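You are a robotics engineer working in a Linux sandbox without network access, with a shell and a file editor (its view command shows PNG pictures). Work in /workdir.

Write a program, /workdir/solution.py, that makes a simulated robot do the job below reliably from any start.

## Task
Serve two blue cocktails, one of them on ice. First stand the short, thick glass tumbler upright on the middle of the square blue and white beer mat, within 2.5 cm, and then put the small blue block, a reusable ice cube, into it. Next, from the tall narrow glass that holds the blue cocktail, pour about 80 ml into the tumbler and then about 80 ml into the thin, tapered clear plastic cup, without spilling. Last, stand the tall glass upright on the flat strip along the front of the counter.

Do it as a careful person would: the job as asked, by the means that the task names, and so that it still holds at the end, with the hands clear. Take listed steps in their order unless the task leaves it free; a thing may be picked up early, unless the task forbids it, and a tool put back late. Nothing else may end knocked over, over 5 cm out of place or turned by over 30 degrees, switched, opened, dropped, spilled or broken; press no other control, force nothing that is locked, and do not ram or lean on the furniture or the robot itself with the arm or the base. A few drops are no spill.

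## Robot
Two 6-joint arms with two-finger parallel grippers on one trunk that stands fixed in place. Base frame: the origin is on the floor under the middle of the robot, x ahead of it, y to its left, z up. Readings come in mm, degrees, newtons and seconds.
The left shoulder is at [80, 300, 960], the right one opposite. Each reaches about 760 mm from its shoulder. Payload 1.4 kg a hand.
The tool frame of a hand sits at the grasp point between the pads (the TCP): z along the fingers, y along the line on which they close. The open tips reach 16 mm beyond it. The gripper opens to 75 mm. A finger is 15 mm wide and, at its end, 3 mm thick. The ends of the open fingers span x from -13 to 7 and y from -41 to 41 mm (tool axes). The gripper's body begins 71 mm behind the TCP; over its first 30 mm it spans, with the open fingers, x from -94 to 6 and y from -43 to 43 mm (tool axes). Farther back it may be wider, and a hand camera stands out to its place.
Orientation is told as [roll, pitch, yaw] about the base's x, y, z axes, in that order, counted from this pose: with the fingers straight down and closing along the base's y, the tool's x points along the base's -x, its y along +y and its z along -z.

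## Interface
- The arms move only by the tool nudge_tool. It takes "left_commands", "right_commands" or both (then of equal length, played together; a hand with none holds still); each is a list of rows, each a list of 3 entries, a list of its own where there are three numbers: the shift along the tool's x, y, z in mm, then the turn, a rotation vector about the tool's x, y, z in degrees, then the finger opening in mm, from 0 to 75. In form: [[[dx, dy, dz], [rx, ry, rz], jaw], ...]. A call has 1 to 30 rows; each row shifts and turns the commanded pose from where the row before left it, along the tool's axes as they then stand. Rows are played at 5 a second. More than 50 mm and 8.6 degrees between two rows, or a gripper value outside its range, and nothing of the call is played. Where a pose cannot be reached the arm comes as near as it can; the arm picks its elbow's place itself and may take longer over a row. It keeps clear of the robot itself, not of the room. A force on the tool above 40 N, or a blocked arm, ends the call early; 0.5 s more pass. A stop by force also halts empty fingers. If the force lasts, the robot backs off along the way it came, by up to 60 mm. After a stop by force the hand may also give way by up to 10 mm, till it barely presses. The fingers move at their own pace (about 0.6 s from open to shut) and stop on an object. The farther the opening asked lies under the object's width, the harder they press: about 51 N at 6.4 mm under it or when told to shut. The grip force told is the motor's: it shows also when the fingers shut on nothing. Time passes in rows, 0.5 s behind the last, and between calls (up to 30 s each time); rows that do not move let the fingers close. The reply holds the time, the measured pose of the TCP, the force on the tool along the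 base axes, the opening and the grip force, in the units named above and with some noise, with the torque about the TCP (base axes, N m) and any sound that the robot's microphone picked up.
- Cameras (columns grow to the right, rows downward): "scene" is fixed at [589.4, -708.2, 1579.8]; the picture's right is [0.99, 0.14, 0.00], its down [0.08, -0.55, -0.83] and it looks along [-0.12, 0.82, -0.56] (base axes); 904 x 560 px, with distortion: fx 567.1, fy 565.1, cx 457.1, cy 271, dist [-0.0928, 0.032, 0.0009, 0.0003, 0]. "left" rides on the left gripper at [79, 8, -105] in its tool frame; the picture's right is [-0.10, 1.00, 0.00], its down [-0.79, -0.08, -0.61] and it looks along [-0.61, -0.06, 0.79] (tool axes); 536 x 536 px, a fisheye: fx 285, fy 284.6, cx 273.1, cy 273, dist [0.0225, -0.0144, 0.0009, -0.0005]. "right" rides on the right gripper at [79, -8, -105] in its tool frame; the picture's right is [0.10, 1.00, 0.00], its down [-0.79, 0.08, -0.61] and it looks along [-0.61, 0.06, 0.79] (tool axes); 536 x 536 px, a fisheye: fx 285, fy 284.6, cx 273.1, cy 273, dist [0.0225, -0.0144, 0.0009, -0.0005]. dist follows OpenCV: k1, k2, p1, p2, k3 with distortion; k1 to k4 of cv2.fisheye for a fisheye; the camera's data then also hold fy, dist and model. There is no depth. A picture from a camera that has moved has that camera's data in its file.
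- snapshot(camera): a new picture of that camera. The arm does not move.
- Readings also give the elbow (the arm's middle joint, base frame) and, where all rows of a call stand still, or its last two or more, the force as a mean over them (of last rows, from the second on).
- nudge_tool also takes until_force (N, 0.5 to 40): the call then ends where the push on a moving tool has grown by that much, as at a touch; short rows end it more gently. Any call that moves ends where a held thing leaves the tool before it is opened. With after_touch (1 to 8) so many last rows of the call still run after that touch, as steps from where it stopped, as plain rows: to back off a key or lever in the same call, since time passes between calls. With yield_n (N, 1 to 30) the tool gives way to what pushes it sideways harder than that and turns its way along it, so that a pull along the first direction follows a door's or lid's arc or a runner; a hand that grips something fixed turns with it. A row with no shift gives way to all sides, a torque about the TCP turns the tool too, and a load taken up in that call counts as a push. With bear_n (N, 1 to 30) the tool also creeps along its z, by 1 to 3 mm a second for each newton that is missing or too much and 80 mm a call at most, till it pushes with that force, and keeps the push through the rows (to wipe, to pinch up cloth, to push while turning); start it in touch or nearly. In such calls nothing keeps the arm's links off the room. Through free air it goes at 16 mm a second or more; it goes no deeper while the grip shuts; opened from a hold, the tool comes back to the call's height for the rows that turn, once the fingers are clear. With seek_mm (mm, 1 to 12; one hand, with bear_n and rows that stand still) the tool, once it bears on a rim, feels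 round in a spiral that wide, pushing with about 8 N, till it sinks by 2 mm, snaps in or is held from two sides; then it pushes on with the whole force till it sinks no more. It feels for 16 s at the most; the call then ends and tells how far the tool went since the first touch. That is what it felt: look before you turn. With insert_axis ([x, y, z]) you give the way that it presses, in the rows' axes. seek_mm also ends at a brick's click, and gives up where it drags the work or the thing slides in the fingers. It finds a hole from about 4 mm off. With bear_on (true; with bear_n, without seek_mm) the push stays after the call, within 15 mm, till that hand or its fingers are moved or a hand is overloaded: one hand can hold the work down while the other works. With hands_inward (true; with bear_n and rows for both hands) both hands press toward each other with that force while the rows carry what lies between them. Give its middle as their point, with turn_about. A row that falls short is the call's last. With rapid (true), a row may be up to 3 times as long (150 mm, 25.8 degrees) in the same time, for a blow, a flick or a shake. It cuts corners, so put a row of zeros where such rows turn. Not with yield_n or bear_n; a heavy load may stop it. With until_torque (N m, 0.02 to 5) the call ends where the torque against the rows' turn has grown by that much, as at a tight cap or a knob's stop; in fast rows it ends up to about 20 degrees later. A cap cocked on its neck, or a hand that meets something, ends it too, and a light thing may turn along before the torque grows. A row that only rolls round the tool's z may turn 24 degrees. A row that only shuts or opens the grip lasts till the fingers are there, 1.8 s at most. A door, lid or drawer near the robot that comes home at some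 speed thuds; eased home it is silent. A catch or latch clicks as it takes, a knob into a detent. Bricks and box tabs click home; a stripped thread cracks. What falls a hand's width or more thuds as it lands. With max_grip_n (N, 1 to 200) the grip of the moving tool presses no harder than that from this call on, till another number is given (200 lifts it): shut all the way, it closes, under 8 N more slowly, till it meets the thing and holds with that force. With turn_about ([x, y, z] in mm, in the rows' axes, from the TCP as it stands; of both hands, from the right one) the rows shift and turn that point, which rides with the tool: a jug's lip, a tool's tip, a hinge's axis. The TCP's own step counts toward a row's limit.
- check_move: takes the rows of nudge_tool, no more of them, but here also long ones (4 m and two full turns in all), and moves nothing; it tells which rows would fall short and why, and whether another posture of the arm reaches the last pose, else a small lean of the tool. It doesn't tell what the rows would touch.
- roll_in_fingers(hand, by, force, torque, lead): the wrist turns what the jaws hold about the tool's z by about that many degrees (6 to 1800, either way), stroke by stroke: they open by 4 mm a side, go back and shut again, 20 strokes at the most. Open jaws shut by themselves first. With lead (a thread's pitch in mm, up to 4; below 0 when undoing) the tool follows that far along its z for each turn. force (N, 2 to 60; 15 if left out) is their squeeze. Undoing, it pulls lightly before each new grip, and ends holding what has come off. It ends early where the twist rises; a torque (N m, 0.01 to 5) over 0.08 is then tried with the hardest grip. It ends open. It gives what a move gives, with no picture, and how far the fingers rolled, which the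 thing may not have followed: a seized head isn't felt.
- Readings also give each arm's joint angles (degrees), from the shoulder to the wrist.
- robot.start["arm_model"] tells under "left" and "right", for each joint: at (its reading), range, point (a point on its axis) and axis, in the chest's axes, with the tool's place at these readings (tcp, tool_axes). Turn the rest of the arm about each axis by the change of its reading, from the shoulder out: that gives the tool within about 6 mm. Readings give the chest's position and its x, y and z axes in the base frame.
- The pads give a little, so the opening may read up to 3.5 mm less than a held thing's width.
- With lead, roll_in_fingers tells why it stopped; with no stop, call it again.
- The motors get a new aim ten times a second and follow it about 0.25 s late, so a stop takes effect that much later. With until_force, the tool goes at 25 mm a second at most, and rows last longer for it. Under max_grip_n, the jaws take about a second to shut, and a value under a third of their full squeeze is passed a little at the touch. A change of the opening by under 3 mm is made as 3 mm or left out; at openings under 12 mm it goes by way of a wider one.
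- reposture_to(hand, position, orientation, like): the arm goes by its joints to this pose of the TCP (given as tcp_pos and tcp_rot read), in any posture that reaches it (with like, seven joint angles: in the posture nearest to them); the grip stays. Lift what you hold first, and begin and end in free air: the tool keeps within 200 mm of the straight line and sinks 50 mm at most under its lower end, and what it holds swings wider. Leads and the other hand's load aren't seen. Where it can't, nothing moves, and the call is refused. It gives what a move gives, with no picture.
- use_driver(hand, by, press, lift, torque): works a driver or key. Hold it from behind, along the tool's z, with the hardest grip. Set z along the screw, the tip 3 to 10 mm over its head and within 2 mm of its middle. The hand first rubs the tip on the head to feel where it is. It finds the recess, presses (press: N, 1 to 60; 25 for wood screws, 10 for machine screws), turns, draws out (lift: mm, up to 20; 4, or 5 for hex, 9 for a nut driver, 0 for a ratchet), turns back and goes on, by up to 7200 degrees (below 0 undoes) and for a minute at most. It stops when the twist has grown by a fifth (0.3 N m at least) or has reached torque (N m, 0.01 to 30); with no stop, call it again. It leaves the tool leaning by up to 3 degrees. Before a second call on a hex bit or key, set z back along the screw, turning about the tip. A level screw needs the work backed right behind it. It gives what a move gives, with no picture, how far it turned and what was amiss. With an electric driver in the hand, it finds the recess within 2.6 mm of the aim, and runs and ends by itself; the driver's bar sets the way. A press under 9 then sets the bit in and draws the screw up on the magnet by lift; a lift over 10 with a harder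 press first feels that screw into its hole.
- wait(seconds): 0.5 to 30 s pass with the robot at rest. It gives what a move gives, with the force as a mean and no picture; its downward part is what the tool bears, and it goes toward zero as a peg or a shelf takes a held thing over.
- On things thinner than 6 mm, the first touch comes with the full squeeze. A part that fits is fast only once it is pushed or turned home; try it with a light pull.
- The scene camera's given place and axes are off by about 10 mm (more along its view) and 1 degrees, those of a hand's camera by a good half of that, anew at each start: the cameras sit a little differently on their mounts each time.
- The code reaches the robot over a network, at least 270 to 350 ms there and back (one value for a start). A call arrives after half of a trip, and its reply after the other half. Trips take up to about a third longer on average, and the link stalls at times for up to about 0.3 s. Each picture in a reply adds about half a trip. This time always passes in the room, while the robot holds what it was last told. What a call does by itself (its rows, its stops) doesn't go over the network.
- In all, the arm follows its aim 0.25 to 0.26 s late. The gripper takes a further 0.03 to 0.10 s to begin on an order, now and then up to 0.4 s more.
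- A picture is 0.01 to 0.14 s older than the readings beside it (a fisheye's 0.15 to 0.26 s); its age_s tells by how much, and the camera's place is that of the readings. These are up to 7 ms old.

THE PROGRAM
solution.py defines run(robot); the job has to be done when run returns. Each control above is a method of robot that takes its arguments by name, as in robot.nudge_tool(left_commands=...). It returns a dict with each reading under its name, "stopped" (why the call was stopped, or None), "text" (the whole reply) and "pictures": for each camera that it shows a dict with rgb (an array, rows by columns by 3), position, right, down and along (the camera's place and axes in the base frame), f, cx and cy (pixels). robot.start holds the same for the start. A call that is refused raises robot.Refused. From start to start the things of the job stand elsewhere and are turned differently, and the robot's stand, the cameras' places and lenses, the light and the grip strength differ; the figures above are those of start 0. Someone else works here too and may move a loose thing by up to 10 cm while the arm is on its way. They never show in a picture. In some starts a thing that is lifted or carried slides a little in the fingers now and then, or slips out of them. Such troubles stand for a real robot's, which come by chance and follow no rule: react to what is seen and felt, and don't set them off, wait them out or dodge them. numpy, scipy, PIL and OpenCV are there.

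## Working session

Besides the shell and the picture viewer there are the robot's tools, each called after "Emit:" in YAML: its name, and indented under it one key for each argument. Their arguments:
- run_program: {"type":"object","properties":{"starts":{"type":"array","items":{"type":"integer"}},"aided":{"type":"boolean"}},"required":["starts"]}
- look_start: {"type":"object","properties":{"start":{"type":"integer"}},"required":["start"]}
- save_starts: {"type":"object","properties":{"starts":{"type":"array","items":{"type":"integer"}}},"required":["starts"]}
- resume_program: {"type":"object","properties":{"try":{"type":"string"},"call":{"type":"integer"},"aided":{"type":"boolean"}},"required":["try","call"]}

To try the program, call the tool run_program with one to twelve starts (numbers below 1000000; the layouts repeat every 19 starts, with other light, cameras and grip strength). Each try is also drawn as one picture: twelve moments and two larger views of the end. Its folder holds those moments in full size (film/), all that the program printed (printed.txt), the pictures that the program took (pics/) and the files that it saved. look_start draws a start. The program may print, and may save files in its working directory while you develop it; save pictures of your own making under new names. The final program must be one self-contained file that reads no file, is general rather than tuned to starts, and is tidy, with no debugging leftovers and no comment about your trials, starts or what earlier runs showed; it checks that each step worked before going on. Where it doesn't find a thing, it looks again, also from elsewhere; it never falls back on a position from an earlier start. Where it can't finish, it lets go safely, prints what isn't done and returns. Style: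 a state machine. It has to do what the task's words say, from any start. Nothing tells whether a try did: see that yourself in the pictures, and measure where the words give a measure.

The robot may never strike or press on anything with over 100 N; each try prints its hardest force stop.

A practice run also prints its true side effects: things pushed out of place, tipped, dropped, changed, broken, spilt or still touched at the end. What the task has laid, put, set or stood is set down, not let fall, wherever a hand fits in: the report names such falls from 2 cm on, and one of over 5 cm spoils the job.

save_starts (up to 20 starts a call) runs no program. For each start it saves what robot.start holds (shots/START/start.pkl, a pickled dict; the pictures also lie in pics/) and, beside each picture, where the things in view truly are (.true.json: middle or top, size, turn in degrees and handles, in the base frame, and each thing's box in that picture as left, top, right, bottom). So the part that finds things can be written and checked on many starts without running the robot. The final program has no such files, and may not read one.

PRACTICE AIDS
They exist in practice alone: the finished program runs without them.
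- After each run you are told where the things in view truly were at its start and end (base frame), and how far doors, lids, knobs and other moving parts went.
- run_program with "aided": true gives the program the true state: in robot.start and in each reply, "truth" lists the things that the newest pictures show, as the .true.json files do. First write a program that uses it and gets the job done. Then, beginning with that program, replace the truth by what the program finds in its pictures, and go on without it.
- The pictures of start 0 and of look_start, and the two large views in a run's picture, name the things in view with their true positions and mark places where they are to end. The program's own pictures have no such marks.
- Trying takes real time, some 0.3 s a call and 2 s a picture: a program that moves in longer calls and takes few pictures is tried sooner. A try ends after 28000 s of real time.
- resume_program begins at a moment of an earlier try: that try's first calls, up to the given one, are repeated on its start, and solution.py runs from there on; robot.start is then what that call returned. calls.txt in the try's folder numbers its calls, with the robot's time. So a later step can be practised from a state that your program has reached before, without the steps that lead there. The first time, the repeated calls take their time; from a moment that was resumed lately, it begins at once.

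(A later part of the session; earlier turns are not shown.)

```bash
cd /workdir; cat dev/devlog.py dev/e6.py; cat dev/calls.py; cat dev/notes.sh; grep -l "blocked" runs/*/printed.txt
```

```text
import pickle, time as _time, traceback
LOG = []
np.set_printoptions(precision=1, suppress=True, linewidth=200)
NM = {'tumbler': 'tumbler', 'glass': 'tall glass', 'cup': 'plastic cup', 'mat': 'beer mat', 'cube': 'small block'}
JOB = []
class Rec:
    def __init__(s, robot):
        s.r = robot; s.start = robot.start; s.Refused = robot.Refused; s.tag = ''; s.truth = {}; s.n = 0; s.t = 0; s.stack = []
        s.add('start', {}, robot.start)
    def add(s, name, kw, r):
        d = {k: (v if k != 'pictures' else {c: {a: b for a, b in pc.items() if a != 'rgb'} for c, pc in v.items()}) for k, v in r.items()}
        d['call'] = name; d['kw'] = kw; d['tag'] = '/'.join(s.stack); d['n'] = s.n; s.t = r.get('time', s.t)
        if JOB:
            d['hands'] = {h.name: dict(command=h.command, aim=h.aim, weight=h.weight, centre=h.centre, offsets=h.offsets.copy(), mount=h.mount, stated=h.stated_mount, trim=h.trim,
                                       load=h.load and tuple(h.load), opening=h.opening) for h in JOB[0].crew.hands}
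            d['places'] = {k: v.copy() for k, v in JOB[0].world.places.items()}; d['scene'] = JOB[0].crew.scene.offsets.copy(); d['volume'] = JOB[0].volume
        for t in r.get('truth', []):
            o = s.truth.get(t['name'])
            if o and JOB and t['name'] in NM.values() and flat_distance(o['centre'], t['centre']) > 8 and not any(h.load and NM[h.load.name] == t['name'] for h in JOB[0].crew.hands):
                say('  TRUTH moved', t['name'], np.array(o['centre']), '->', np.array(t['centre']))
            s.truth[t['name']] = t
        LOG.append(d)
    def __getattr__(s, name):
        def f(**kw):
            s.n += 1; r = getattr(s.r, name)(**kw); s.add(name, kw, r)
            if r.get('stopped'): say('STOPPED', r['stopped'])
            for k in r:
                if 'sound' in k or 'hear' in k: say(k, r[k])
            return r
        return f
def say(*a):
    print('#%d t%.0f' % (REC.n, REC.t), *a, file=NOTES, flush=True)
def wrap(cls, name, after=None, loud=False):
    f = getattr(cls, name)
    def g(self, *a, **k):
        REC.stack.append(name)
        if loud: say('==' if cls is Job else '--', name, *[x for x in a if isinstance(x, (str, float))])
        try:
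            r = f(self, *a, **k)
        except Setback as e:
            if not getattr(e, 'told', 0): say('SETBACK', e); e.told = 1
            raise
        finally:
            REC.stack.pop()
        if after: after(self, r, *a, **k)
        return r
    setattr(cls, name, g)
def tru(name):
    t = REC.truth.get(NM[name])
    return np.array([t['centre'][0], t['centre'][1], t['foot_top_z'][0]]) if t else np.zeros(3)
def a_absorb(w, r, view, name, s):
    if not r: return say('  REJECTED', name, s.place, s.tilt, s.score)
    say('  saw', getattr(view.eye, 'name', 'scene'), name, 'score %.2f' % s.score, 'z %.1f' % (s.place[2] - COUNTER - SHAPES[name].foot), 'tilt', s.tilt, 'd %.0f' % np.linalg.norm(view.position - s.place[:3]), 'map-true', (w.places[name][:3] - tru(name))[:2])
def a_spot(c, r, view, name, S, least):
    if not r: say('  miss', getattr(view.eye, 'name', 'scene'), name, 'least', least, [('%.2f' % s.score, s.place[:2].round()) for s in S[:1]])
def a_settle(h, r, *a, **k):
    say('  settled', h.name, 'at', h.aim[0].round(), 'err', *h.error(), 'trim', h.trim)
def a_pick(c, r, name, onward):
    say('  holds', name, c.hand.name, 'pitch', c.hand.load.pitch, 'az %.0f' % (bearing(c.hand.aim[1][:, 1]) - 90), 'width', c.hand.load.width, c.hand.width(), 'foot', c.hand.load.foot, 'offsets', c.hand.offsets)
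def instrument(robot):
    global REC, NOTES
    NOTES = open('notes.txt', 'w'); REC = Rec(robot)
    for n in 'prepare survey take_tumbler place_tumbler take_cube lower_cube check_ice take_glass aim_pour gauge_glass tip_glass stand_glass finish recover give_up'.split(): wrap(Job, n, loud=True)
    wrap(Map, 'absorb', a_absorb); wrap(Crew, 'accept', a_spot); wrap(Hand, 'settle', a_settle); wrap(Crew, 'pick', a_pick, True)
    for n in 'search inspect stand_at let_go'.split(): wrap(Crew, n, loud=True)
    wrap(Hand, 'calibrate', lambda h, r: say('  mount', h.name, r, h.mount[0] - h.stated_mount[0]))
    wrap(Hand, 'grip', lambda h, r, o: say('  grip', o, '->', r, 'err', *h.error()))
    for cls, n, f in EXTRA: wrap(cls, n, f)
    job = Job(REC); JOB.append(job)
    return job
EXTRA = [
    (Job, 'gauge_glass', lambda j, r, *a: say('  GAUGE', 'V %.1f' % j.volume, j.served, 'lag %.2f' % j.lag)),
    (CloseUp, 'volume', lambda c, r, *a: say('  level', r, 'bounds', a[2], 'expected', a[3])),
    (CloseUp, 'locate', lambda c, r, *a: say('  located %.2f' % r[1], 'shift', r[0].foot - a[0].foot, 'grip %.1f' % (-r[0].foot @ r[0].axes[:, 2]), 'lean', r[0].lean())),
    (Job, 'tip_glass', lambda j, r, *a: say('  TIP had %.2f' % j.tipped, 'plan', j.pour.direction - j.pour.azimuth, j.pour.azimuth)),
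    (Job, 'room_for_fingers', lambda j, r, *a: say('  depth', r)),
    (Job, 'check_ice', lambda j, r, *a: say('  iced', j.iced)),
    (Crew, 'last_look', lambda c, r, n: say('  last look', n, r if r is None else (r - c.world.places[n])[:2])),
]
def _seat(f):
    def g(view, load, **k):
        l, s = f(view, load, **k); say('  seat', load.name, '%.2f' % s, 'shift', l.foot - load.foot, 'slid %.1f' % np.linalg.norm(l.foot - l.seat), 'lean', l.lean()); return l, s
    return g
for _k in list(SEATS): SEATS[_k] = _seat(SEATS[_k])
def finish_log():
    pickle.dump(LOG, open('log.pkl', 'wb'))
    if JOB: say('END', JOB[0].served, JOB[0].volume)


def run(robot):
    job = instrument(robot); Job.SETBACKS = 4; Job.STEPS = 55
    try:
        job.run()
    except Exception:
        traceback.print_exc(); say(traceback.format_exc())
    finally:
        finish_log()
"""calls.py run from to: the readings of some calls"""
from util import *
m=module(); log=pickle.load(open('/workdir/runs/'+sys.argv[1]+'/log.pkl','rb')); np.set_printoptions(precision=1)
for r in log[int(sys.argv[2]):int(sys.argv[3])+1]:
    if r['call']=='snapshot': print(r['n'],'snap',r['kw']['camera'],[ (t['name'][:4],np.round(t['centre']).tolist()) for t in r.get('truth',[]) if t['name'] in sys.argv[4:]]); continue
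    c=list(r['kw'])[0][:-9] if r['call']=='nudge_tool' else c; H=r['hands'][c]; p=np.array(r[c+'_tcp_pos'])
    print(r['n'],'t%.0f'%r['time'],r['tag'].split('/')[-1][:9],c[0],len(r['kw'].get(c+'_commands',[])),'pos',p,'cmd-pos',H['command'][0]-p,'F',np.array(r[c+'_contact_force']),'w',r[c+'_grip_width'],'g',r[c+'_gripper_force'],(r['stopped'] or '')[:40],[ (t['name'][:4],np.round(t['centre']).tolist()) for t in r.get('truth',[]) if t['name'] in sys.argv[4:]] or '')
#!/bin/bash
# notes.sh pattern runs...
p=$1; shift
for r in "$@"; do echo "### $r"; sed 's/np.float64//g; s/\[ */[/g; s/  */ /g; s/\([0-9]\.[0-9][0-9]\)[0-9]*/\1/g' $r/notes.txt | grep -E "$p" | cut -c1-200; done
runs/009_start6/printed.txt
runs/009_start8/printed.txt
runs/011_start18/printed.txt
runs/011_start6/printed.txt
runs/016_start5018/printed.txt
runs/028_start11016/printed.txt
```

```bash
cd /workdir; dev/mk.sh e6; cat runs/016_start5018/printed.txt | head; sed -n 1,80p src/a_head.py
```

```text
Setback: the right hand was stopped: stopped in row 10 (right hand): the arm was blocked; the commanded pose is now the measured one
Poured into the tumbler: 73 ml
Poured into the cup: 83 ml
"""Serve two blue cocktails, one of them on ice. Lengths are in mm, angles in degrees."""
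import copy
import itertools
from typing import NamedTuple

import cv2
import numpy as np
from scipy.linalg import block_diag
from scipy.spatial.transform import Rotation

UP = np.array([0.0, 0.0, 1.0])
FINGERS_DOWN = np.diag([-1.0, 1.0, -1.0])
COUNTER = 900.0
WORK_AREA = np.array([[320.0, -650.0], [830.0, 650.0]])
RANDOM = np.random.default_rng(0)


class Setback(Exception):
    """A step did not go as planned."""


def turn(vector):
    """Rotation matrix for a rotation vector in degrees."""
    return cv2.Rodrigues(np.radians(np.asarray(vector, float)))[0]


def turn_vector(matrix):
    return Rotation.from_matrix(matrix).as_rotvec(degrees=True)


def heading(azimuth):
    a = np.radians(azimuth)
    return np.stack([np.cos(a), np.sin(a), np.zeros_like(a)], -1)


def bearing(vector):
    return np.degrees(np.arctan2(vector[..., 1], vector[..., 0]))


def flat_distance(a, b):
    return float(np.hypot(a[0] - b[0], a[1] - b[1]))


def at_height(point, z):
    return np.array([point[0], point[1], z], float)


def around(point, reach):
    """The corners of a square region on the counter."""
    return point[:2] + np.array([[-reach], [reach]])


def attitude(azimuth, pitch):
    """Tool axes with the fingers `pitch` off straight down, pointing towards `azimuth`."""
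    azimuth, pitch = np.broadcast_arrays(np.asarray(azimuth, float), np.radians(pitch))
    ahead, sine, cosine = heading(azimuth), np.sin(pitch)[..., None], np.cos(pitch)[..., None]
    return np.stack([-cosine * ahead - sine * UP, heading(azimuth + 90), sine * ahead - cosine * UP], -1)


def posed(points, position, axes):
    """Points given in a frame's axes, for one pose of that frame or for many."""
    return position[..., None, :] + points @ np.swapaxes(axes, -1, -2)


def combinations(*choices):
    """One flat array for each choice, together covering all their combinations."""
    return [part.ravel().astype(float) for part in np.meshgrid(*choices, indexing="ij")]


def unit(vectors):
    return vectors / (np.linalg.norm(vectors, axis=-1, keepdims=True) + 1e-12)


def dot(a, b):
    return np.sum(a * b, -1)


def across(vectors):
    """Unit normals of directions in a picture."""
    return unit(np.stack([-vectors[..., 1], vectors[..., 0]], -1))
```

Emit:
run_program:
  starts: [11016]
  aided: true

```text
start 11016: the program ran to its end; ended at 404 s after 173 calls; force stops 0; side effects: none; picture: runs/029_start11016/film.png
truly, at the start (base frame, mm): tumbler middle [602.0, 187.0, 946.0], turned 28.0 degrees; beer mat middle [597.0, 12.0, 901.0], turned -176.0 degrees; small block middle [476.0, 92.0, 922.0], turned -26.0 degrees; tall glass middle [459.0, -1.0, 975.0], turned 139.0 degrees; plastic cup middle [700.0, -305.0, 933.0], turned -90.0 degrees; counter front strip top [510.0, 100.0, 900.0], turned -90.0 degrees; fifth lane key middle [403.0, -305.0, 775.0], slid to -0.0 (shut 0.0, open 5.0); third lane key middle [403.0, 186.0, 775.0], slid to -0.0 (shut 0.0, open 5.0); second lane key middle [403.0, 421.0, 775.0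], slid to -0.0 (shut 0.0, open 5.0); fourth lane key middle [403.0, -57.0, 775.0], slid to -0.0 (shut 0.0, open 5.0); sixth lane key middle [403.0, -548.0, 775.0], slid to -0.0 (shut 0.0, open 5.0); first lane key middle [403.0, 662.0, 775.0], slid to -0.0 (shut 0.0, open 5.0); fifth cup carrier middle [701.0, -305.0, 886.0], slid to 334.8 (shut 0.0, open 335.0)
truly, at the end (base frame, mm): tumbler middle [595.0, 13.0, 948.0], turned -8.0 degrees; beer mat middle [597.0, 12.0, 901.0], turned -176.0 degrees; tall glass middle [546.0, -215.0, 975.0], turned 143.0 degrees; plastic cup middle [700.0, -308.0, 933.0], turned -97.0 degrees; counter front strip top [510.0, 100.0, 900.0], turned -90.0 degrees; second lane key middle [403.0, 421.0, 775.0], slid to -0.0 (shut 0.0, open 5.0); fifth lane key middle [403.0, -305.0, 775.0], slid to -0.0 (shut 0.0, open 5.0); sixth lane key middle [403.0, -548.0, 775.0], slid to -0.0 (shut 0.0, open 5.0); third lane key middle [403.0, 186.0, 775.0], slid to -0.0 (shut 0.0, open 5.0); fifth cup carrier middle [701.0, -305.0, 886.0], slid to 334.8 (shut 0.0, open 335.0); fourth lane key middle [403.0, -57.0, 775.0], slid to -0.0 (shut 0.0, open 5.0)
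truly, parts that move: fifth lane key slides from 0 (shut) to 5 (open) mm: -0 at the start, -0 to -0 on the way, -0 at the end; third lane key slides from 0 (shut) to 5 (open) mm: -0 at the start, -0 to -0 on the way, -0 at the end; second lane key slides from 0 (shut) to 5 (open) mm: -0 at the start, -0 to -0 on the way, -0 at the end; fourth lane key slides from 0 (shut) to 5 (open) mm: -0 at the start, -0 to -0 on the way, -0 at the end; sixth lane key slides from 0 (shut) to 5 (open) mm: -0 at the start, -0 to -0 on the way, -0 at the end; first lane key slides from 0 (shut) to 5 (open) mm: -0 at the start, -0 to -0 on the way, -0 at the end; fifth cup carrier slides from 0 (shut) to 335 (open) mm: 334.8 at the start, 334.8 to 334.8 on the way, 334.8 at the end; fourth cup carrier slides from 0 (shut) to 319 (open) mm: 0 at the start, 0 to 0 on the way, 0 at the end
Poured into the tumbler: 84 ml
Poured into the cup: 78 ml
```

```bash
cd /workdir; dev/notes.sh "stand_at|let_go|settled|seat glass|holds|grip|pick" runs/029_start11016 | sed -n 1,45p; cat > solution.py <<'E'
def run(robot):
    print(robot.start["text"])
    r = robot.snapshot(camera="left")
    for t in r.get("truth", []): print(t)
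    r = robot.snapshot(camera="scene")
    for t in r.get("truth", []):
        if "glass" in t["name"]: print(t)
E
```

```text
### runs/029_start11016
#24 t54 -- pick tumbler
#26 t65 grip 36.0 -> 35.9 err [-2.2 0.6 -0.2] [-0. 0.2 0.5]
#30 t73 settled left at [591. 226. 1046.] err [-0.4 0.3 1.7] [-0. -0.2 -0.2] trim [0.3 -1.1 0.7 -0.8 0.5 0.2]
#33 t77 settled left at [592. 225. 986.] err [-0. 0.5 -1.6] [0.2 0.4 -0.1] trim [0.2 -0.7 0.6 -0.7 0.4 0.1]
#34 t79 grip 0.0 -> 6.2 err [-0. 1. -1.9] [0.1 0.5 -0.1]
#38 t86 settled left at [592. 225. 1016.] err [-0.7 0.6 -4.6] [0.2 0.5 0. ] trim [-0.1 -0.3 -0.3 0.2 -0.2 -0. ]
#38 t86 holds tumbler left pitch 51.0 az 13 width 6.2 5.7 foot [65.4 -33.6 61.3] offsets [-0.3 -0.1 -0. -0. -0.7 -3.1 -1.5 0.9 0.4]
#40 t90 -- stand_at
#44 t99 settled left at [602. 49. 1023.] err [-0.6 -1.2 1.8] [0.1 -0.3 -0.3] trim [0.2 -1.5 1.1 -0.9 0.2 0.4]
#45 t101 settled left at [602. 49. 999.] err [0.8 -0.3 -0.9] [0.2 -0.1 -0.2] trim [0.2 -1.5 1.1 -0.9 0.2 0.4]
#45 t101 -- let_go
#47 t105 grip 36.0 -> 36.1 err [0.8 -0.7 -8.4] [0.3 0.5 -0.2]
#50 t108 -- pick glass
#51 t111 grip 75.0 -> 74.9 err [0.4 -0.7 -4.6] [0.2 0.5 -0. ]
#55 t119 settled left at [411. 39. 998.] err [-0.9 -0.4 1.3] [0. 0.1 0. ] trim [-0.1 0.5 0.3 -0.5 -0.1 -0.2]
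#56 t119 located 0.72 shift [0.7 2.1 -1. ] grip 96.0 lean [0.1 -1. 0. ]
#58 t124 settled left at [465. 2. 988.] err [-0.4 0.5 -0.7] [-0. 0.3 0. ] trim [-0.2 0.5 -0.5 -0.4 -0.3 -0.2]
#59 t126 grip 0.0 -> 61.1 err [-0.4 0.9 -1.1] [0. 0.3 0.2]
#61 t130 located 0.98 shift [0.1 -0.2 -0.5] grip 88.6 lean [0.1 -0.2 0. ]
#61 t130 located 0.99 shift [0.3 -0.4 -1.8] grip 88.5 lean [0.2 -0.7 0. ]
#61 t130 seat glass 0.98 shift [0.1 -0.2 -0.5] slid 0.5 lean [0.1 -0.2 0. ]
#62 t134 settled left at [465. 2. 1018.] err [-0.5 -1.1 -1.1] [-0.1 0. -0.3] trim [-0. 0.7 0.4 0.9 0.3 0. ]
#62 t134 holds glass left pitch 75.0 az -37 width 61.1 61.1 foot [86. -0.2 21.5] offsets [-0.3 0.2 0.1 -0.2 -0.7 -3.7 -0.9 0.4 0.2]
#62 t134 -- stand_at
#64 t138 located 1.02 shift [0.1 -0. -0.4] grip 88.6 lean [0.1 -0.3 0. ]
#64 t138 located 1.03 shift [0.1 0.1 -1.8] grip 88.3 lean [0.2 -0.9 0. ]
#64 t138 seat glass 1.02 shift [0.1 -0. -0.4] slid 0.9 lean [0.1 -0.3 0. ]
#67 t148 settled left at [538. -181. 1019.] err [0.3 0.2 2. ] [-0.2 -0.2 0. ] trim [0.2 1.2 0.1 1.4 0.1 0.1]
#68 t151 settled left at [538. -181. 995.] err [-0. 0.7 1.1] [-0.1 -0.2 -0.1] trim [0.2 1.2 0.1 1.4 0.1 0.1]
#68 t151 -- let_go
#70 t155 grip 75.0 -> 74.9 err [-0.9 -0. -5.6] [0.3 0.3 -0.1]
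#72 t158 -- pick cube
#73 t160 grip 62.0 -> 61.9 err [-2.9 -0.9 9. ] [-1.1 -0.7 0.1]
#77 t168 settled left at [478. 94. 1004.] err [0.4 0.1 -0.1] [-0. 0.1 -0. ] trim [0. -0.8 0.7 0.1 0.1 -0.1]
#80 t173 settled left at [478. 94. 944.] err [0.5 -0.3 1.4] [-0. -0. -0.] trim [-0.1 0.3 0.5 -0.5 -0. -0.2]
#81 t174 grip 0.0 -> 44.5 err [0.4 -0.4 1.8] [-0.1 -0.1 -0.1]
#84 t179 settled left at [478. 94. 974.] err [-0.2 -0.9 -0.9] [-0.1 0. -0. ] trim [0. -1.2 -0.3 -0. -0. -0.1]
#84 t179 holds cube left pitch 56.0 az -26 width 44.5 44.5 foot [34.3 -0.3 26.4] offsets [-0.3 0.2 -0.1 -0. -1. -3.7 -1.1 0.6 0.5]
#91 t192 settled left at [598. 16. 1047.] err [0.3 0.8 1.7] [0.1 0.1 -0.1] trim [0.3 -1.6 1.4 -1.6 0.2 0.1]
#92 t194 settled left at [598. 16. 1020.] err [-0.1 -0.1 1.7] [0.1 0.1 -0.1] trim [0.3 -1.6 1.4 -1.6 0.2 0.1]
#93 t196 settled left at [598. 16. 992.] err [1. 0.5 -1.4] [0.2 0.3 -0. ] trim [0.3 -1.6 1.4 -1.6 0.2 0.1]
#94 t198 grip 51.5 -> 51.5 err [-0.6 1.4 -4. ] [0.6 1. -0.1]
#96 t202 grip 62.0 -> 62.4 err [-0.4 -0.2 -4. ] [0.4 0.5 -0. ]
#98 t202 -- pick glass
```

Emit:
resume_program:
  try: "028_start11016"
  call: 69
  aided: true

```text
start 11016: the program ran to its end; ended at 152 s after 2 calls; force stops 0; side effects: spoon glass is still touched; picture: runs/030_start11016/film.png
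truly, at the start (base frame, mm): tumbler middle [602.0, 187.0, 946.0], turned 28.0 degrees; beer mat middle [597.0, 12.0, 901.0], turned -176.0 degrees; small block middle [476.0, 92.0, 922.0], turned -26.0 degrees; tall glass middle [459.0, -1.0, 975.0], turned 139.0 degrees; plastic cup middle [700.0, -305.0, 933.0], turned -90.0 degrees; counter front strip top [510.0, 100.0, 900.0], turned -90.0 degrees; fifth lane key middle [403.0, -305.0, 775.0], slid to -0.0 (shut 0.0, open 5.0); third lane key middle [403.0, 186.0, 775.0], slid to -0.0 (shut 0.0, open 5.0); second lane key middle [403.0, 421.0, 775.0], slid to -0.0 (shut 0.0, open 5.0); fourth lane key middle [403.0, -57.0, 775.0], slid to -0.0 (shut 0.0, open 5.0); sixth lane key middle [403.0, -548.0, 775.0], slid to -0.0 (shut 0.0, open 5.0); first lane key middle [403.0, 662.0, 775.0], slid to -0.0 (shut 0.0, open 5.0); fifth cup carrier middle [701.0, -305.0, 886.0], slid to 334.8 (shut 0.0, open 335.0)
truly, at the end (base frame, mm): tumbler middle [600.0, 12.0, 948.0], turned -9.0 degrees; beer mat middle [597.0, 12.0, 901.0], turned -176.0 degrees; small block middle [476.0, 92.0, 922.0], turned -26.0 degrees; tall glass middle [530.0, -171.0, 976.0], turned 135.0 degrees; plastic cup middle [700.0, -305.0, 933.0], turned -90.0 degrees; counter front strip top [510.0, 100.0, 900.0], turned -90.0 degrees; fifth cup carrier middle [701.0, -305.0, 886.0], slid to 334.8 (shut 0.0, open 335.0); fifth lane key middle [403.0, -305.0, 775.0], slid to -0.0 (shut 0.0, open 5.0); fourth lane key middle [403.0, -57.0, 775.0], slid to -0.0 (shut 0.0, open 5.0); sixth lane key middle [403.0, -548.0, 775.0], slid to -0.0 (shut 0.0, open 5.0)
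truly, parts that move: fifth lane key slides from 0 (shut) to 5 (open) mm: -0 at the start, -0 to -0 on the way, -0 at the end; third lane key slides from 0 (shut) to 5 (open) mm: -0 at the start, -0 to -0 on the way, -0 at the end; second lane key slides from 0 (shut) to 5 (open) mm: -0 at the start, -0 to -0 on the way, -0 at the end; fourth lane key slides from 0 (shut) to 5 (open) mm: -0 at the start, -0 to -0 on the way, -0 at the end; sixth lane key slides from 0 (shut) to 5 (open) mm: -0 at the start, -0 to -0 on the way, -0 at the end; first lane key slides from 0 (shut) to 5 (open) mm: -0 at the start, -0 to -0 on the way, -0 at the end; fifth cup carrier slides from 0 (shut) to 335 (open) mm: 334.8 at the start, 334.8 to 334.8 on the way, 334.8 at the end; fourth cup carrier slides from 0 (shut) to 319 (open) mm: 0 at the start, 0 to 0 on the way, 0 at the end
time: 150.4
left_tcp_pos: [548.3, -188.6, 1048.9]
left_tcp_rot: [-56.4, -82.1, 26.0]
left_contact_force: [-2.2, 4.4, 8.6]
left_torque: [0.23, 0.26, -0.02]
left_grip_width: 61.1
left_gripper_force: 50.3
left_joint angles: [48.9, 45.8, 0.0, 65.4, -16.7, 108.2, 8.0]
left_elbow: [197.8, 142.1, 1144.2]
right_tcp_pos: [312.1, -373.9, 1071.4]
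right_tcp_rot: [-2.7, -24.5, -10.2]
right_contact_force: [1.6, 0.0, 0.6]
right_torque: [-0.06, -0.03, -0.04]
right_grip_width: 74.9
right_gripper_force: 0.1
right_joint angles: [-15.2, -11.7, 0.0, 94.7, 72.4, 90.6, -4.6]
right_elbow: [28.0, -291.1, 1219.0]
left joints allow a turn about the tool's z of: [120.0, -110.0]
chest position: [-0.1, 0.1, 960.0]
chest axes: [[1.0, 0.0, 0.0002], [0.0, 1.0, -0.0001], [-0.0002, 0.0001, 1.0]]
{'name': 'tumbler', 'centre': [600.0, 12.0, 948.0], 'size': [80.0, 78.0, 92.0], 'yaw': -9.0, 'tilt': 0, 'foot_top_z': [902.0, 994.0]}
{'name': 'beer mat', 'centre': [597.0, 12.0, 901.0], 'size': [94.0, 94.0, 2.0], 'yaw': -176.0, 'tilt': 0, 'foot_top_z': [900.0, 902.0]}
{'name': 'small block', 'centre': [476.0, 92.0, 922.0], 'size': [45.0, 45.0, 45.0], 'yaw': -26.0, 'tilt': 0, 'foot_top_z': [900.0, 945.0]}
{'name': 'tall glass', 'centre': [530.0, -171.0, 976.0], 'size': [64.0, 62.0, 150.0], 'yaw': 135.0, 'tilt': 3, 'foot_top_z': [899.0, 1054.0]}
{'name': 'plastic cup', 'centre': [700.0, -305.0, 933.0], 'size': [82.0, 80.0, 75.0], 'yaw': -90.0, 'tilt': 0, 'foot_top_z': [895.0, 970.0]}
{'name': 'counter front strip', 'top': [510.0, 100.0, 900.0], 'size': [1900.0, 240.0], 'yaw': -90.0}
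{'name': 'fifth cup carrier', 'centre': [701.0, -305.0, 886.0], 'moves': 'slides', 'axis': [-1.0, -0.1, 0.0], 'now': 334.8, 'shut_open': [0.0, 335.0]}
{'name': 'fifth lane key', 'centre': [403.0, -305.0, 775.0], 'handles': [[398.0, -305.0, 775.0]], 'moves': 'slides', 'axis': [1.0, 0.0, 0.0], 'now': -0.0, 'shut_open': [0.0, 5.0]}
{'name': 'fourth lane key', 'centre': [403.0, -57.0, 775.0], 'handles': [[398.0, -57.0, 775.0]], 'moves': 'slides', 'axis': [1.0, 0.0, 0.0], 'now': -0.0, 'shut_open': [0.0, 5.0]}
{'name': 'sixth lane key', 'centre': [403.0, -548.0, 775.0], 'handles': [[398.0, -548.0, 775.0]], 'moves': 'slides', 'axis': [1.0, 0.0, 0.0], 'now': -0.0, 'shut_open': [0.0, 5.0]}
{'name': 'tall glass', 'centre': [530.0, -171.0, 976.0], 'size': [64.0, 62.0, 150.0], 'yaw': 135.0, 'tilt': 3, 'foot_top_z': [899.0, 1054.0]}
```

Emit:
resume_program:
  try: "028_start11016"
  call: 70
  aided: true

```text
start 11016: the program ran to its end; ended at 155 s after 2 calls; force stops 0; side effects: spoon glass is still touched; picture: runs/031_start11016/film.png
truly, at the start (base frame, mm): tumbler middle [602.0, 187.0, 946.0], turned 28.0 degrees; beer mat middle [597.0, 12.0, 901.0], turned -176.0 degrees; small block middle [476.0, 92.0, 922.0], turned -26.0 degrees; tall glass middle [459.0, -1.0, 975.0], turned 139.0 degrees; plastic cup middle [700.0, -305.0, 933.0], turned -90.0 degrees; counter front strip top [510.0, 100.0, 900.0], turned -90.0 degrees; fifth lane key middle [403.0, -305.0, 775.0], slid to -0.0 (shut 0.0, open 5.0); third lane key middle [403.0, 186.0, 775.0], slid to -0.0 (shut 0.0, open 5.0); second lane key middle [403.0, 421.0, 775.0], slid to -0.0 (shut 0.0, open 5.0); fourth lane key middle [403.0, -57.0, 775.0], slid to -0.0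 (shut 0.0, open 5.0); sixth lane key middle [403.0, -548.0, 775.0], slid to -0.0 (shut 0.0, open 5.0); first lane key middle [403.0, 662.0, 775.0], slid to -0.0 (shut 0.0, open 5.0); fifth cup carrier middle [701.0, -305.0, 886.0], slid to 334.8 (shut 0.0, open 335.0)
truly, at the end (base frame, mm): tumbler middle [600.0, 12.0, 948.0], turned -9.0 degrees; beer mat middle [597.0, 12.0, 901.0], turned -176.0 degrees; small block middle [476.0, 92.0, 922.0], turned -26.0 degrees; tall glass middle [533.0, -171.0, 977.0], turned 135.0 degrees; plastic cup middle [700.0, -305.0, 933.0], turned -90.0 degrees; counter front strip top [510.0, 100.0, 900.0], turned -90.0 degrees; fifth cup carrier middle [701.0, -305.0, 886.0], slid to 334.8 (shut 0.0, open 335.0); fifth lane key middle [403.0, -305.0, 775.0], slid to -0.0 (shut 0.0, open 5.0); fourth lane key middle [403.0, -57.0, 775.0], slid to -0.0 (shut 0.0, open 5.0); sixth lane key middle [403.0, -548.0, 775.0], slid to -0.0 (shut 0.0, open 5.0)
truly, parts that move: fifth lane key slides from 0 (shut) to 5 (open) mm: -0 at the start, -0 to -0 on the way, -0 at the end; third lane key slides from 0 (shut) to 5 (open) mm: -0 at the start, -0 to -0 on the way, -0 at the end; second lane key slides from 0 (shut) to 5 (open) mm: -0 at the start, -0 to -0 on the way, -0 at the end; fourth lane key slides from 0 (shut) to 5 (open) mm: -0 at the start, -0 to -0 on the way, -0 at the end; sixth lane key slides from 0 (shut) to 5 (open) mm: -0 at the start, -0 to -0 on the way, -0 at the end; first lane key slides from 0 (shut) to 5 (open) mm: -0 at the start, -0 to -0 on the way, -0 at the end; fifth cup carrier slides from 0 (shut) to 335 (open) mm: 334.8 at the start, 334.8 to 334.8 on the way, 334.8 at the end
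time: 154.0
left_tcp_pos: [554.1, -187.0, 1054.4]
left_tcp_rot: [-90.7, -82.6, 61.1]
left_contact_force: [0.7, 0.7, 0.8]
left_torque: [-0.05, -0.1, 0.05]
left_grip_width: 61.1
left_gripper_force: 50.2
left_joint angles: [48.6, 46.2, 0.0, 67.8, -24.1, 109.0, 7.3]
left_elbow: [198.8, 142.1, 1143.2]
right_tcp_pos: [312.1, -373.9, 1071.4]
right_tcp_rot: [-2.7, -24.5, -10.2]
right_contact_force: [0.7, 0.0, 0.2]
right_torque: [-0.04, -0.01, 0.0]
right_grip_width: 74.9
right_gripper_force: 0.1
right_joint angles: [-15.2, -11.7, 0.0, 94.7, 72.4, 90.6, -4.6]
right_elbow: [28.0, -291.1, 1219.0]
left joints allow a turn about the tool's z of: [120.0, -110.0]
chest position: [0.0, -0.0, 960.0]
chest axes: [[1.0, 0.0, 0.0], [0.0, 1.0, 0.0], [0.0, 0.0, 1.0]]
stops so far: 1
stopped in row 11 (left hand): the arm was blocked; the commanded pose is now the measured one
{'name': 'tumbler', 'centre': [600.0, 12.0, 948.0], 'size': [80.0, 78.0, 92.0], 'yaw': -9.0, 'tilt': 0, 'foot_top_z': [902.0, 994.0]}
{'name': 'beer mat', 'centre': [597.0, 12.0, 901.0], 'size': [94.0, 94.0, 2.0], 'yaw': -176.0, 'tilt': 0, 'foot_top_z': [900.0, 902.0]}
{'name': 'small block', 'centre': [476.0, 92.0, 922.0], 'size': [45.0, 45.0, 45.0], 'yaw': -26.0, 'tilt': 0, 'foot_top_z': [900.0, 945.0]}
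{'name': 'tall glass', 'centre': [533.0, -171.0, 977.0], 'size': [64.0, 62.0, 150.0], 'yaw': 135.0, 'tilt': 4, 'foot_top_z': [899.0, 1054.0]}
{'name': 'plastic cup', 'centre': [700.0, -305.0, 933.0], 'size': [82.0, 80.0, 75.0], 'yaw': -90.0, 'tilt': 0, 'foot_top_z': [895.0, 970.0]}
{'name': 'counter front strip', 'top': [510.0, 100.0, 900.0], 'size': [1900.0, 240.0], 'yaw': -90.0}
{'name': 'fifth cup carrier', 'centre': [701.0, -305.0, 886.0], 'moves': 'slides', 'axis': [-1.0, -0.1, 0.0], 'now': 334.8, 'shut_open': [0.0, 335.0]}
{'name': 'fifth lane key', 'centre': [403.0, -305.0, 775.0], 'handles': [[398.0, -305.0, 775.0]], 'moves': 'slides', 'axis': [1.0, 0.0, 0.0], 'now': -0.0, 'shut_open': [0.0, 5.0]}
{'name': 'fourth lane key', 'centre': [403.0, -57.0, 775.0], 'handles': [[398.0, -57.0, 775.0]], 'moves': 'slides', 'axis': [1.0, 0.0, 0.0], 'now': -0.0, 'shut_open': [0.0, 5.0]}
{'name': 'sixth lane key', 'centre': [403.0, -548.0, 775.0], 'handles': [[398.0, -548.0, 775.0]], 'moves': 'slides', 'axis': [1.0, 0.0, 0.0], 'now': -0.0, 'shut_open': [0.0, 5.0]}
{'name': 'tall glass', 'centre': [533.0, -171.0, 977.0], 'size': [64.0, 62.0, 150.0], 'yaw': 135.0, 'tilt': 4, 'foot_top_z': [899.0, 1054.0]}
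```

```bash
cd /workdir; cp /tmp/sol_027.py solution.py; ls runs/028_start11016/pics | grep png | tail -22 | tr '\n' ' '; echo; cd dev; python3 calls.py 029_start11016 57 71 "tall glass" 2>&1 | cut -c1-230; cd ..; for n in 058 063 066 073 089 096; do f=$(ls runs/028_start11016/pics/${n}_left.json 2>/dev/null); [ -n "$f" ] && python3 -c "
import json,sys; d=json.load(open('$f')); print('$n', d.get('position'), d.get('along'))"; done
```

```text
046_left.png 049_left.png 051_left.png 059_left.png 060_scene.png 063_left.png 066_scene.png 069_left.png 073_left.png 079_left.png 084_left.png 093_scene.png 095_scene.png 097_scene.png 099_scene.png 101_scene.png 103_scene.png 105_scene.png 107_scene.png 109_left.png 118_left.png 127_left.png 
57 t122 pick l 9 pos [460.2   0.  982.9] cmd-pos [-50.3  36.6  11.9] F [-4.4  2.6  0.2] w 74.9 g 0.1  [('tall', [459.0, -1.0, 975.0])]
58 t124 settle l 4 pos [463.5  -2.1 989.9] cmd-pos [-0.   1.3 -5.4] F [-3.6  1.2 -0.1] w 74.9 g 0.1  [('tall', [459.0, -1.0, 975.0])]
59 t126 grip l 1 pos [463.5  -2.5 990.3] cmd-pos [2.9 0.2 0.5] F [-3.2  1.8 -0.7] w 61.1 g 49.6  [('tall', [459.0, -1.0, 975.0])]
60 t130 pick l 19 pos [ 467.6   -4.2 1033.6] cmd-pos [ -1.2   1.9 -42.8] F [ 0.  -0.8 -2.3] w 61.1 g 50.0  [('tall', [463.0, -3.0, 1017.0])]
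61 snap left [('tall', [463.0, -3.0, 1017.0])]
62 t134 settle l 9 pos [ 463.5   -0.4 1020.3] cmd-pos [11.9 -8.6 54.4] F [-0.2 -0.4 -2.4] w 61.1 g 49.9  [('tall', [459.0, 2.0, 1004.0])]
63 t138 stand_at l 17 pos [ 536.6 -182.2 1026.7] cmd-pos [-64.7 175.   33. ] F [-0.5  1.  -3.1] w 61.1 g 50.5  [('tall', [534.0, -179.0, 1007.0])]
64 snap left [('tall', [534.0, -179.0, 1006.0])]
65 t142 stand_at l 9 pos [ 535.9 -181.3 1021.3] cmd-pos [ 5.2 -7.5 51.3] F [-7.6  9.  -6.2] w 61.1 g 50.2  [('tall', [533.0, -179.0, 1002.0])]
66 t145 settle l 9 pos [ 536.1 -184.6 1025.7] cmd-pos [ 5.1 -4.4 46.9] F [-2.6  3.7 -3.1] w 61.1 g 50.2  [('tall', [534.0, -182.0, 1006.0])]
67 t148 settle l 9 pos [ 534.8 -184.4 1018.6] cmd-pos [ 5.5 -7.5 53.3] F [ 3.5 -2.3 -1. ] w 61.1 g 49.9  [('tall', [532.0, -181.0, 998.0])]
68 t151 stand_at l 11 pos [ 535.2 -185.   995.5] cmd-pos [ 4.4 -6.9 71.2] F [ 0.3  0.8 -3.8] w 61.1 g 50.0  [('tall', [533.0, -182.0, 975.0])]
69 t154 let_go l 13 pos [ 536.8 -184.6  993. ] cmd-pos [ 3.6 -8.1 49.6] F [ 2.5 -2.7  3. ] w 61.1 g 50.6  [('tall', [533.0, -183.0, 975.0])]
70 t155 grip l 1 pos [ 536.1 -184.3  990.2] cmd-pos [-0.9 -0.  -5.6] F [ 0.2 -1.7  1.1] w 74.9 g 0.0  [('tall', [533.0, -183.0, 975.0])]
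71 t158 let_go l 10 pos [ 488.9 -143.3  993.9] cmd-pos [ 46.3 -41.   -9.3] F [ 6.6 -5.2 -0.5] w 74.9 g 0.1  [('tall', [533.0, -183.0, 975.0])]
063 [374.4, 175.2, 994.0] [0.7854, -0.6168, 0.0513]
073 [298.6, 88.8, 948.4] [0.7982, -0.4616, 0.387]
```

```bash
cd /workdir; ls runs/028_start11016/pics | grep left.png | tr '\n' ' '; echo; for n in 069 073 079 084 109 118 127; do python3 -c "
import json,sys; d=json.load(open('runs/028_start11016/pics/${n}_left.json')); print('$n', d.get('position'), d.get('along'))"; done; python3 dev/mont.py 3 0.8 runs/028_start11016/pics/{073,079,084,109,118,127}_left.png; cat src/i_level.py
```

```text
000_left.png 002_left.png 013_left.png 023_left.png 026_left.png 036_left.png 040_left.png 046_left.png 049_left.png 051_left.png 059_left.png 063_left.png 069_left.png 073_left.png 079_left.png 084_left.png 109_left.png 118_left.png 127_left.png 
069 [389.6, 120.2, 1140.1] [0.8575, -0.5123, 0.0491]
073 [298.6, 88.8, 948.4] [0.7982, -0.4616, 0.387]
079 [363.7, 54.8, 977.4] [0.7839, -0.453, 0.4246]
084 [439.1, -120.5, 992.8] [0.7653, -0.4563, 0.454]
109 [388.9, 50.1, 977.3] [0.6618, -0.4949, 0.5631]
118 [387.5, 51.9, 977.0] [0.6634, -0.4939, 0.562]
127 [387.5, 51.6, 976.4] [0.6606, -0.4947, 0.5647]


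# ---------------------------------------------------------------- the tall glass in the fingers

GLASS_FLOOR = 13.3                                        # the thickness of its bottom
LEVELS = np.arange(GLASS_FLOOR, GLASS.height, 0.25)
BORES = np.linspace(27.45, 30.0, len(LEVELS))             # its inner radius at each level
VOLUMES = np.cumsum(np.pi * BORES ** 2) * 0.25 / 1000     # ml up to each level
BORE = 29.0


def capacity(tilts):
    """The most ml that the tall glass holds at some tilts."""
    dry = np.clip((BORES[-1] - (GLASS.height - LEVELS) / np.tan(np.radians(tilts))[..., None]) / BORES, -1, 1)
    return (np.arccos(dry) - dry * np.sqrt(1 - dry ** 2)) @ BORES ** 2 * 0.25 / 1000


def glass_weight(volume):
    return 3.2 + 0.0098 * volume


def brimming_tilt(volume):
    """The tilt at which the tall glass just holds a volume."""
    tilts = np.linspace(89, 10, 159)
    return float(np.interp(volume, capacity(tilts), tilts))


def wall(angles, heights):
    """Points on the outside of the tall glass, which widens a little towards its rim."""
    angles, heights = np.broadcast_arrays(np.asarray(angles, float), np.asarray(heights, float))
    radii = np.interp(heights, [0, GLASS.height], [29.2, GLASS.radius])
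    return radii[..., None] * heading(angles) + heights[..., None] * UP


def disc_edges(eye, height, index, normal=UP):
    """Where the near and the far edge of a disc in the tall glass show on its wall, through matter of some index."""
    span, radius = np.radians(np.linspace(-55, 55, 28)), GLASS.ring
    away, level = np.hypot(eye[..., :1], eye[..., 1:2]), eye[..., 2:]
    distances = np.sqrt(away ** 2 + radius ** 2 - 2 * away * radius * np.cos(span))
    bend = np.arcsin(away * np.sin(span) / distances / index)
    angles = bearing(eye)[..., None] + np.degrees(span)
    near, far = (height - BORE * heading(a) @ normal / normal[2] for a in (angles, angles + 180 - 2 * np.degrees(bend)))
    return wall(angles, near), wall(angles, level + (far - level) / (1 + 2 * BORE * np.cos(bend) / index / distances))


def glass_curves(eye):
    """The edges of the tall glass's floor and foot, its rim and its sides, as seen from many places."""
    facing, half = bearing(eye)[:, None], np.degrees(np.arccos(GLASS.ring / np.hypot(eye[:, :1], eye[:, 1:2])))
    return np.stack([*disc_edges(eye, GLASS_FLOOR, 1.35), *disc_edges(eye, 0.0, 1.5),
                     GLASS.ring * heading(facing + np.linspace(50, 300, 28)) + (GLASS.height - 0.5) * UP,
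                     *(wall(facing + side * half, np.linspace(3, 140, 28)) for side in (-1, 1))], 1)


def floor_shows(hand):
    """Whether the floor of the tall glass in a hand, from which levels are measured, lies well inside its pictures."""
    load, view = hand.load, hand.blank
    edge = load.foot + load.axes @ wall(bearing((hand.mount[0] - load.foot) @ load.axes), GLASS_FLOOR)
    return bool(view.sees(view.middle + 1.15 * (hand.pixels(edge) - view.middle)))


class CloseUp:
    """A view, posed in tool axes, of the tall glass in or between the fingers."""

    def __init__(self, view):
        self.view = view
        logs = np.log(cv2.GaussianBlur(view.rgb, (0, 0), 0.7) + 12)
        self.tint = cv2.GaussianBlur(logs @ np.float32([-1, 0.5, 0.5]), (0, 0), 0.8)
        right, down = (cv2.Sobel(logs, -1, *order, scale=1 / 8) for order in ((1, 0), (0, 1)))
        xx, xy, yy = (cv2.GaussianBlur(part.mean(2), (0, 0), 1.2) for part in (right ** 2, right * down, down ** 2))
        self.grain = np.array([xx - yy, 2 * xy]) / (xx + yy + 0.03 ** 2)

    def follow(self, curves, foot, axes):
        """For curves on the glass: how well an edge runs along each, and how much bluer it is below than above."""
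        pixels = self.view.project(posed(curves, foot, axes).astype(np.float32))
        normals = across(np.gradient(pixels, axis=-2))
        x, y = np.moveaxis(normals, -1, 0)
        edges = sample(self.grain[0], pixels) * (x * x - y * y) + sample(self.grain[1], pixels) * 2 * x * y
        steps = sample(self.tint, pixels + 2.5 * normals) - sample(self.tint, pixels - 2.5 * normals)
        return edges.mean(-1), np.clip(steps / 0.15, -1, 1).mean(-1)

    def locate(self, load, play):
        """The load as the picture shows it, and how well. `play` is how far it may be off: see `ways`."""
        closing, upright = np.eye(3)[1], load.axes[:, 2]
        ways = np.array([upright, np.cross(closing, upright), closing])   # three shifts; turns about the last two
        mean, spread = np.zeros(5), np.diag(play ** 2)
        for count in (3000, 1500, 800, 500, 500, 500, 500):
            guesses = RANDOM.multivariate_normal(mean, spread, count)
            turns = Rotation.from_rotvec(guesses[:, 3:] @ ways[1:], degrees=True).as_matrix()
            feet, axes = turns @ load.foot + guesses[:, :3] @ ways, turns @ load.axes
            eyes = np.einsum("ni,nij->nj", self.view.position - feet, axes)
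            edges, steps = self.follow(glass_curves(eyes), feet[:, None], axes[:, None])
            scores = edges @ [0.12, 0.1, 0.13, 0.1, 0.25, 0.15, 0.15] - 0.3 * steps[:, 0]
            best = np.argsort(0.01 * np.sum((guesses / play) ** 2, 1) - scores)[:40]
            mean, spread = guesses[best].mean(0), 1.5 * np.cov(guesses[best].T) + np.diag((play / 60) ** 2)
        k = best[0]
        return load._replace(foot=feet[k], axes=axes[k]), float(scores[k])

    def volume(self, load, up, bounds, expected):
        """The ml in the glass, from the edges of the cocktail's surface, and how well these show."""
        eye, up, scores = (self.view.position - load.foot) @ load.axes, up @ load.axes, []
        possible = (VOLUMES > max(bounds[0], 17)) & (VOLUMES < max(bounds[1], 25))
        levels, volumes = LEVELS[possible], VOLUMES[possible]
        for tilts in zip(*combinations(*[(-2.4, -1.2, 0, 1.2, 2.4)] * 2)):
            curves = np.stack(disc_edges(eye, levels[:, None], 1.35, turn([*tilts, 0]) @ up), 1)
            edges, steps = self.follow(curves, load.foot, load.axes)
            scores.append(edges @ [0.6, 0.4] + steps @ [0.4, 0.1] - 0.008 * np.sum(np.square(tilts)))
        scores = np.max(scores, 0)
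        surprise = 0 if expected is None else np.minimum(((volumes - expected) / 40) ** 2, 1)
        k = np.argmax(scores + 0.004 * levels - 0.2 * surprise)   # edges behind the glass show low down only
        return float(volumes[k]), float(scores[k])


# ---------------------------------------------------------------- how a load sits in the fingers
# Each of these takes a view that is posed in tool axes, and returns the load as it shows there and how well it does.

def seat_of_glass(view, load, sideways=1.5):
    """`sideways` is its play towards either finger, in mm and degrees."""
    close_up = CloseUp(view)
    best, best_score = close_up.locate(load, np.array([0.7, 0.5, 0.3, 0.25, 0.5]))
    for slide in (0, 22, 44):
        guess = load._replace(foot=load.foot - slide * load.axes[:, 2])
        found, score = close_up.locate(guess, np.array([9, 4, sideways, sideways, 6]))
        if score > best_score + 0.04:   # edges behind the glass can mimic a small slide
            best, best_score = found, score
        if best_score > 0.7:
            break
    return best, best_score


def seat_of_tumbler(view, load):
    view = copy.copy(view)
    view.position, view.axes = (view.position - load.foot) @ load.axes, load.axes.T @ view.axes
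    places = TUMBLER_FLOOR.candidates(view, around(np.zeros(2), 16), np.arange(-24, 7, 3.0), 3) + [np.zeros(4)]
    best = max((fit(view, TUMBLER_FLOOR, place) for place in places), key=lambda sighting: sighting.score)
    return load._replace(foot=load.foot + load.axes @ best.place[:3]), best.score


def seat_of_cube(view, load):
    def pose_for(x):
        swing = turn([0, x[2], 0])
        return swing @ load.foot + [x[0], x[3], x[1]], swing @ load.axes

    x, _, score = fit_outline(view, CUBE, pose_for, np.zeros(4), np.array([8, 8, 8, 1.0]), (24, 16, 10, 4, 2, 1.5))
    foot, axes = pose_for(x)
    return load._replace(foot=foot, axes=axes), score


SEATS = {"glass": seat_of_glass, "tumbler": seat_of_tumbler, "cube": seat_of_cube}
```

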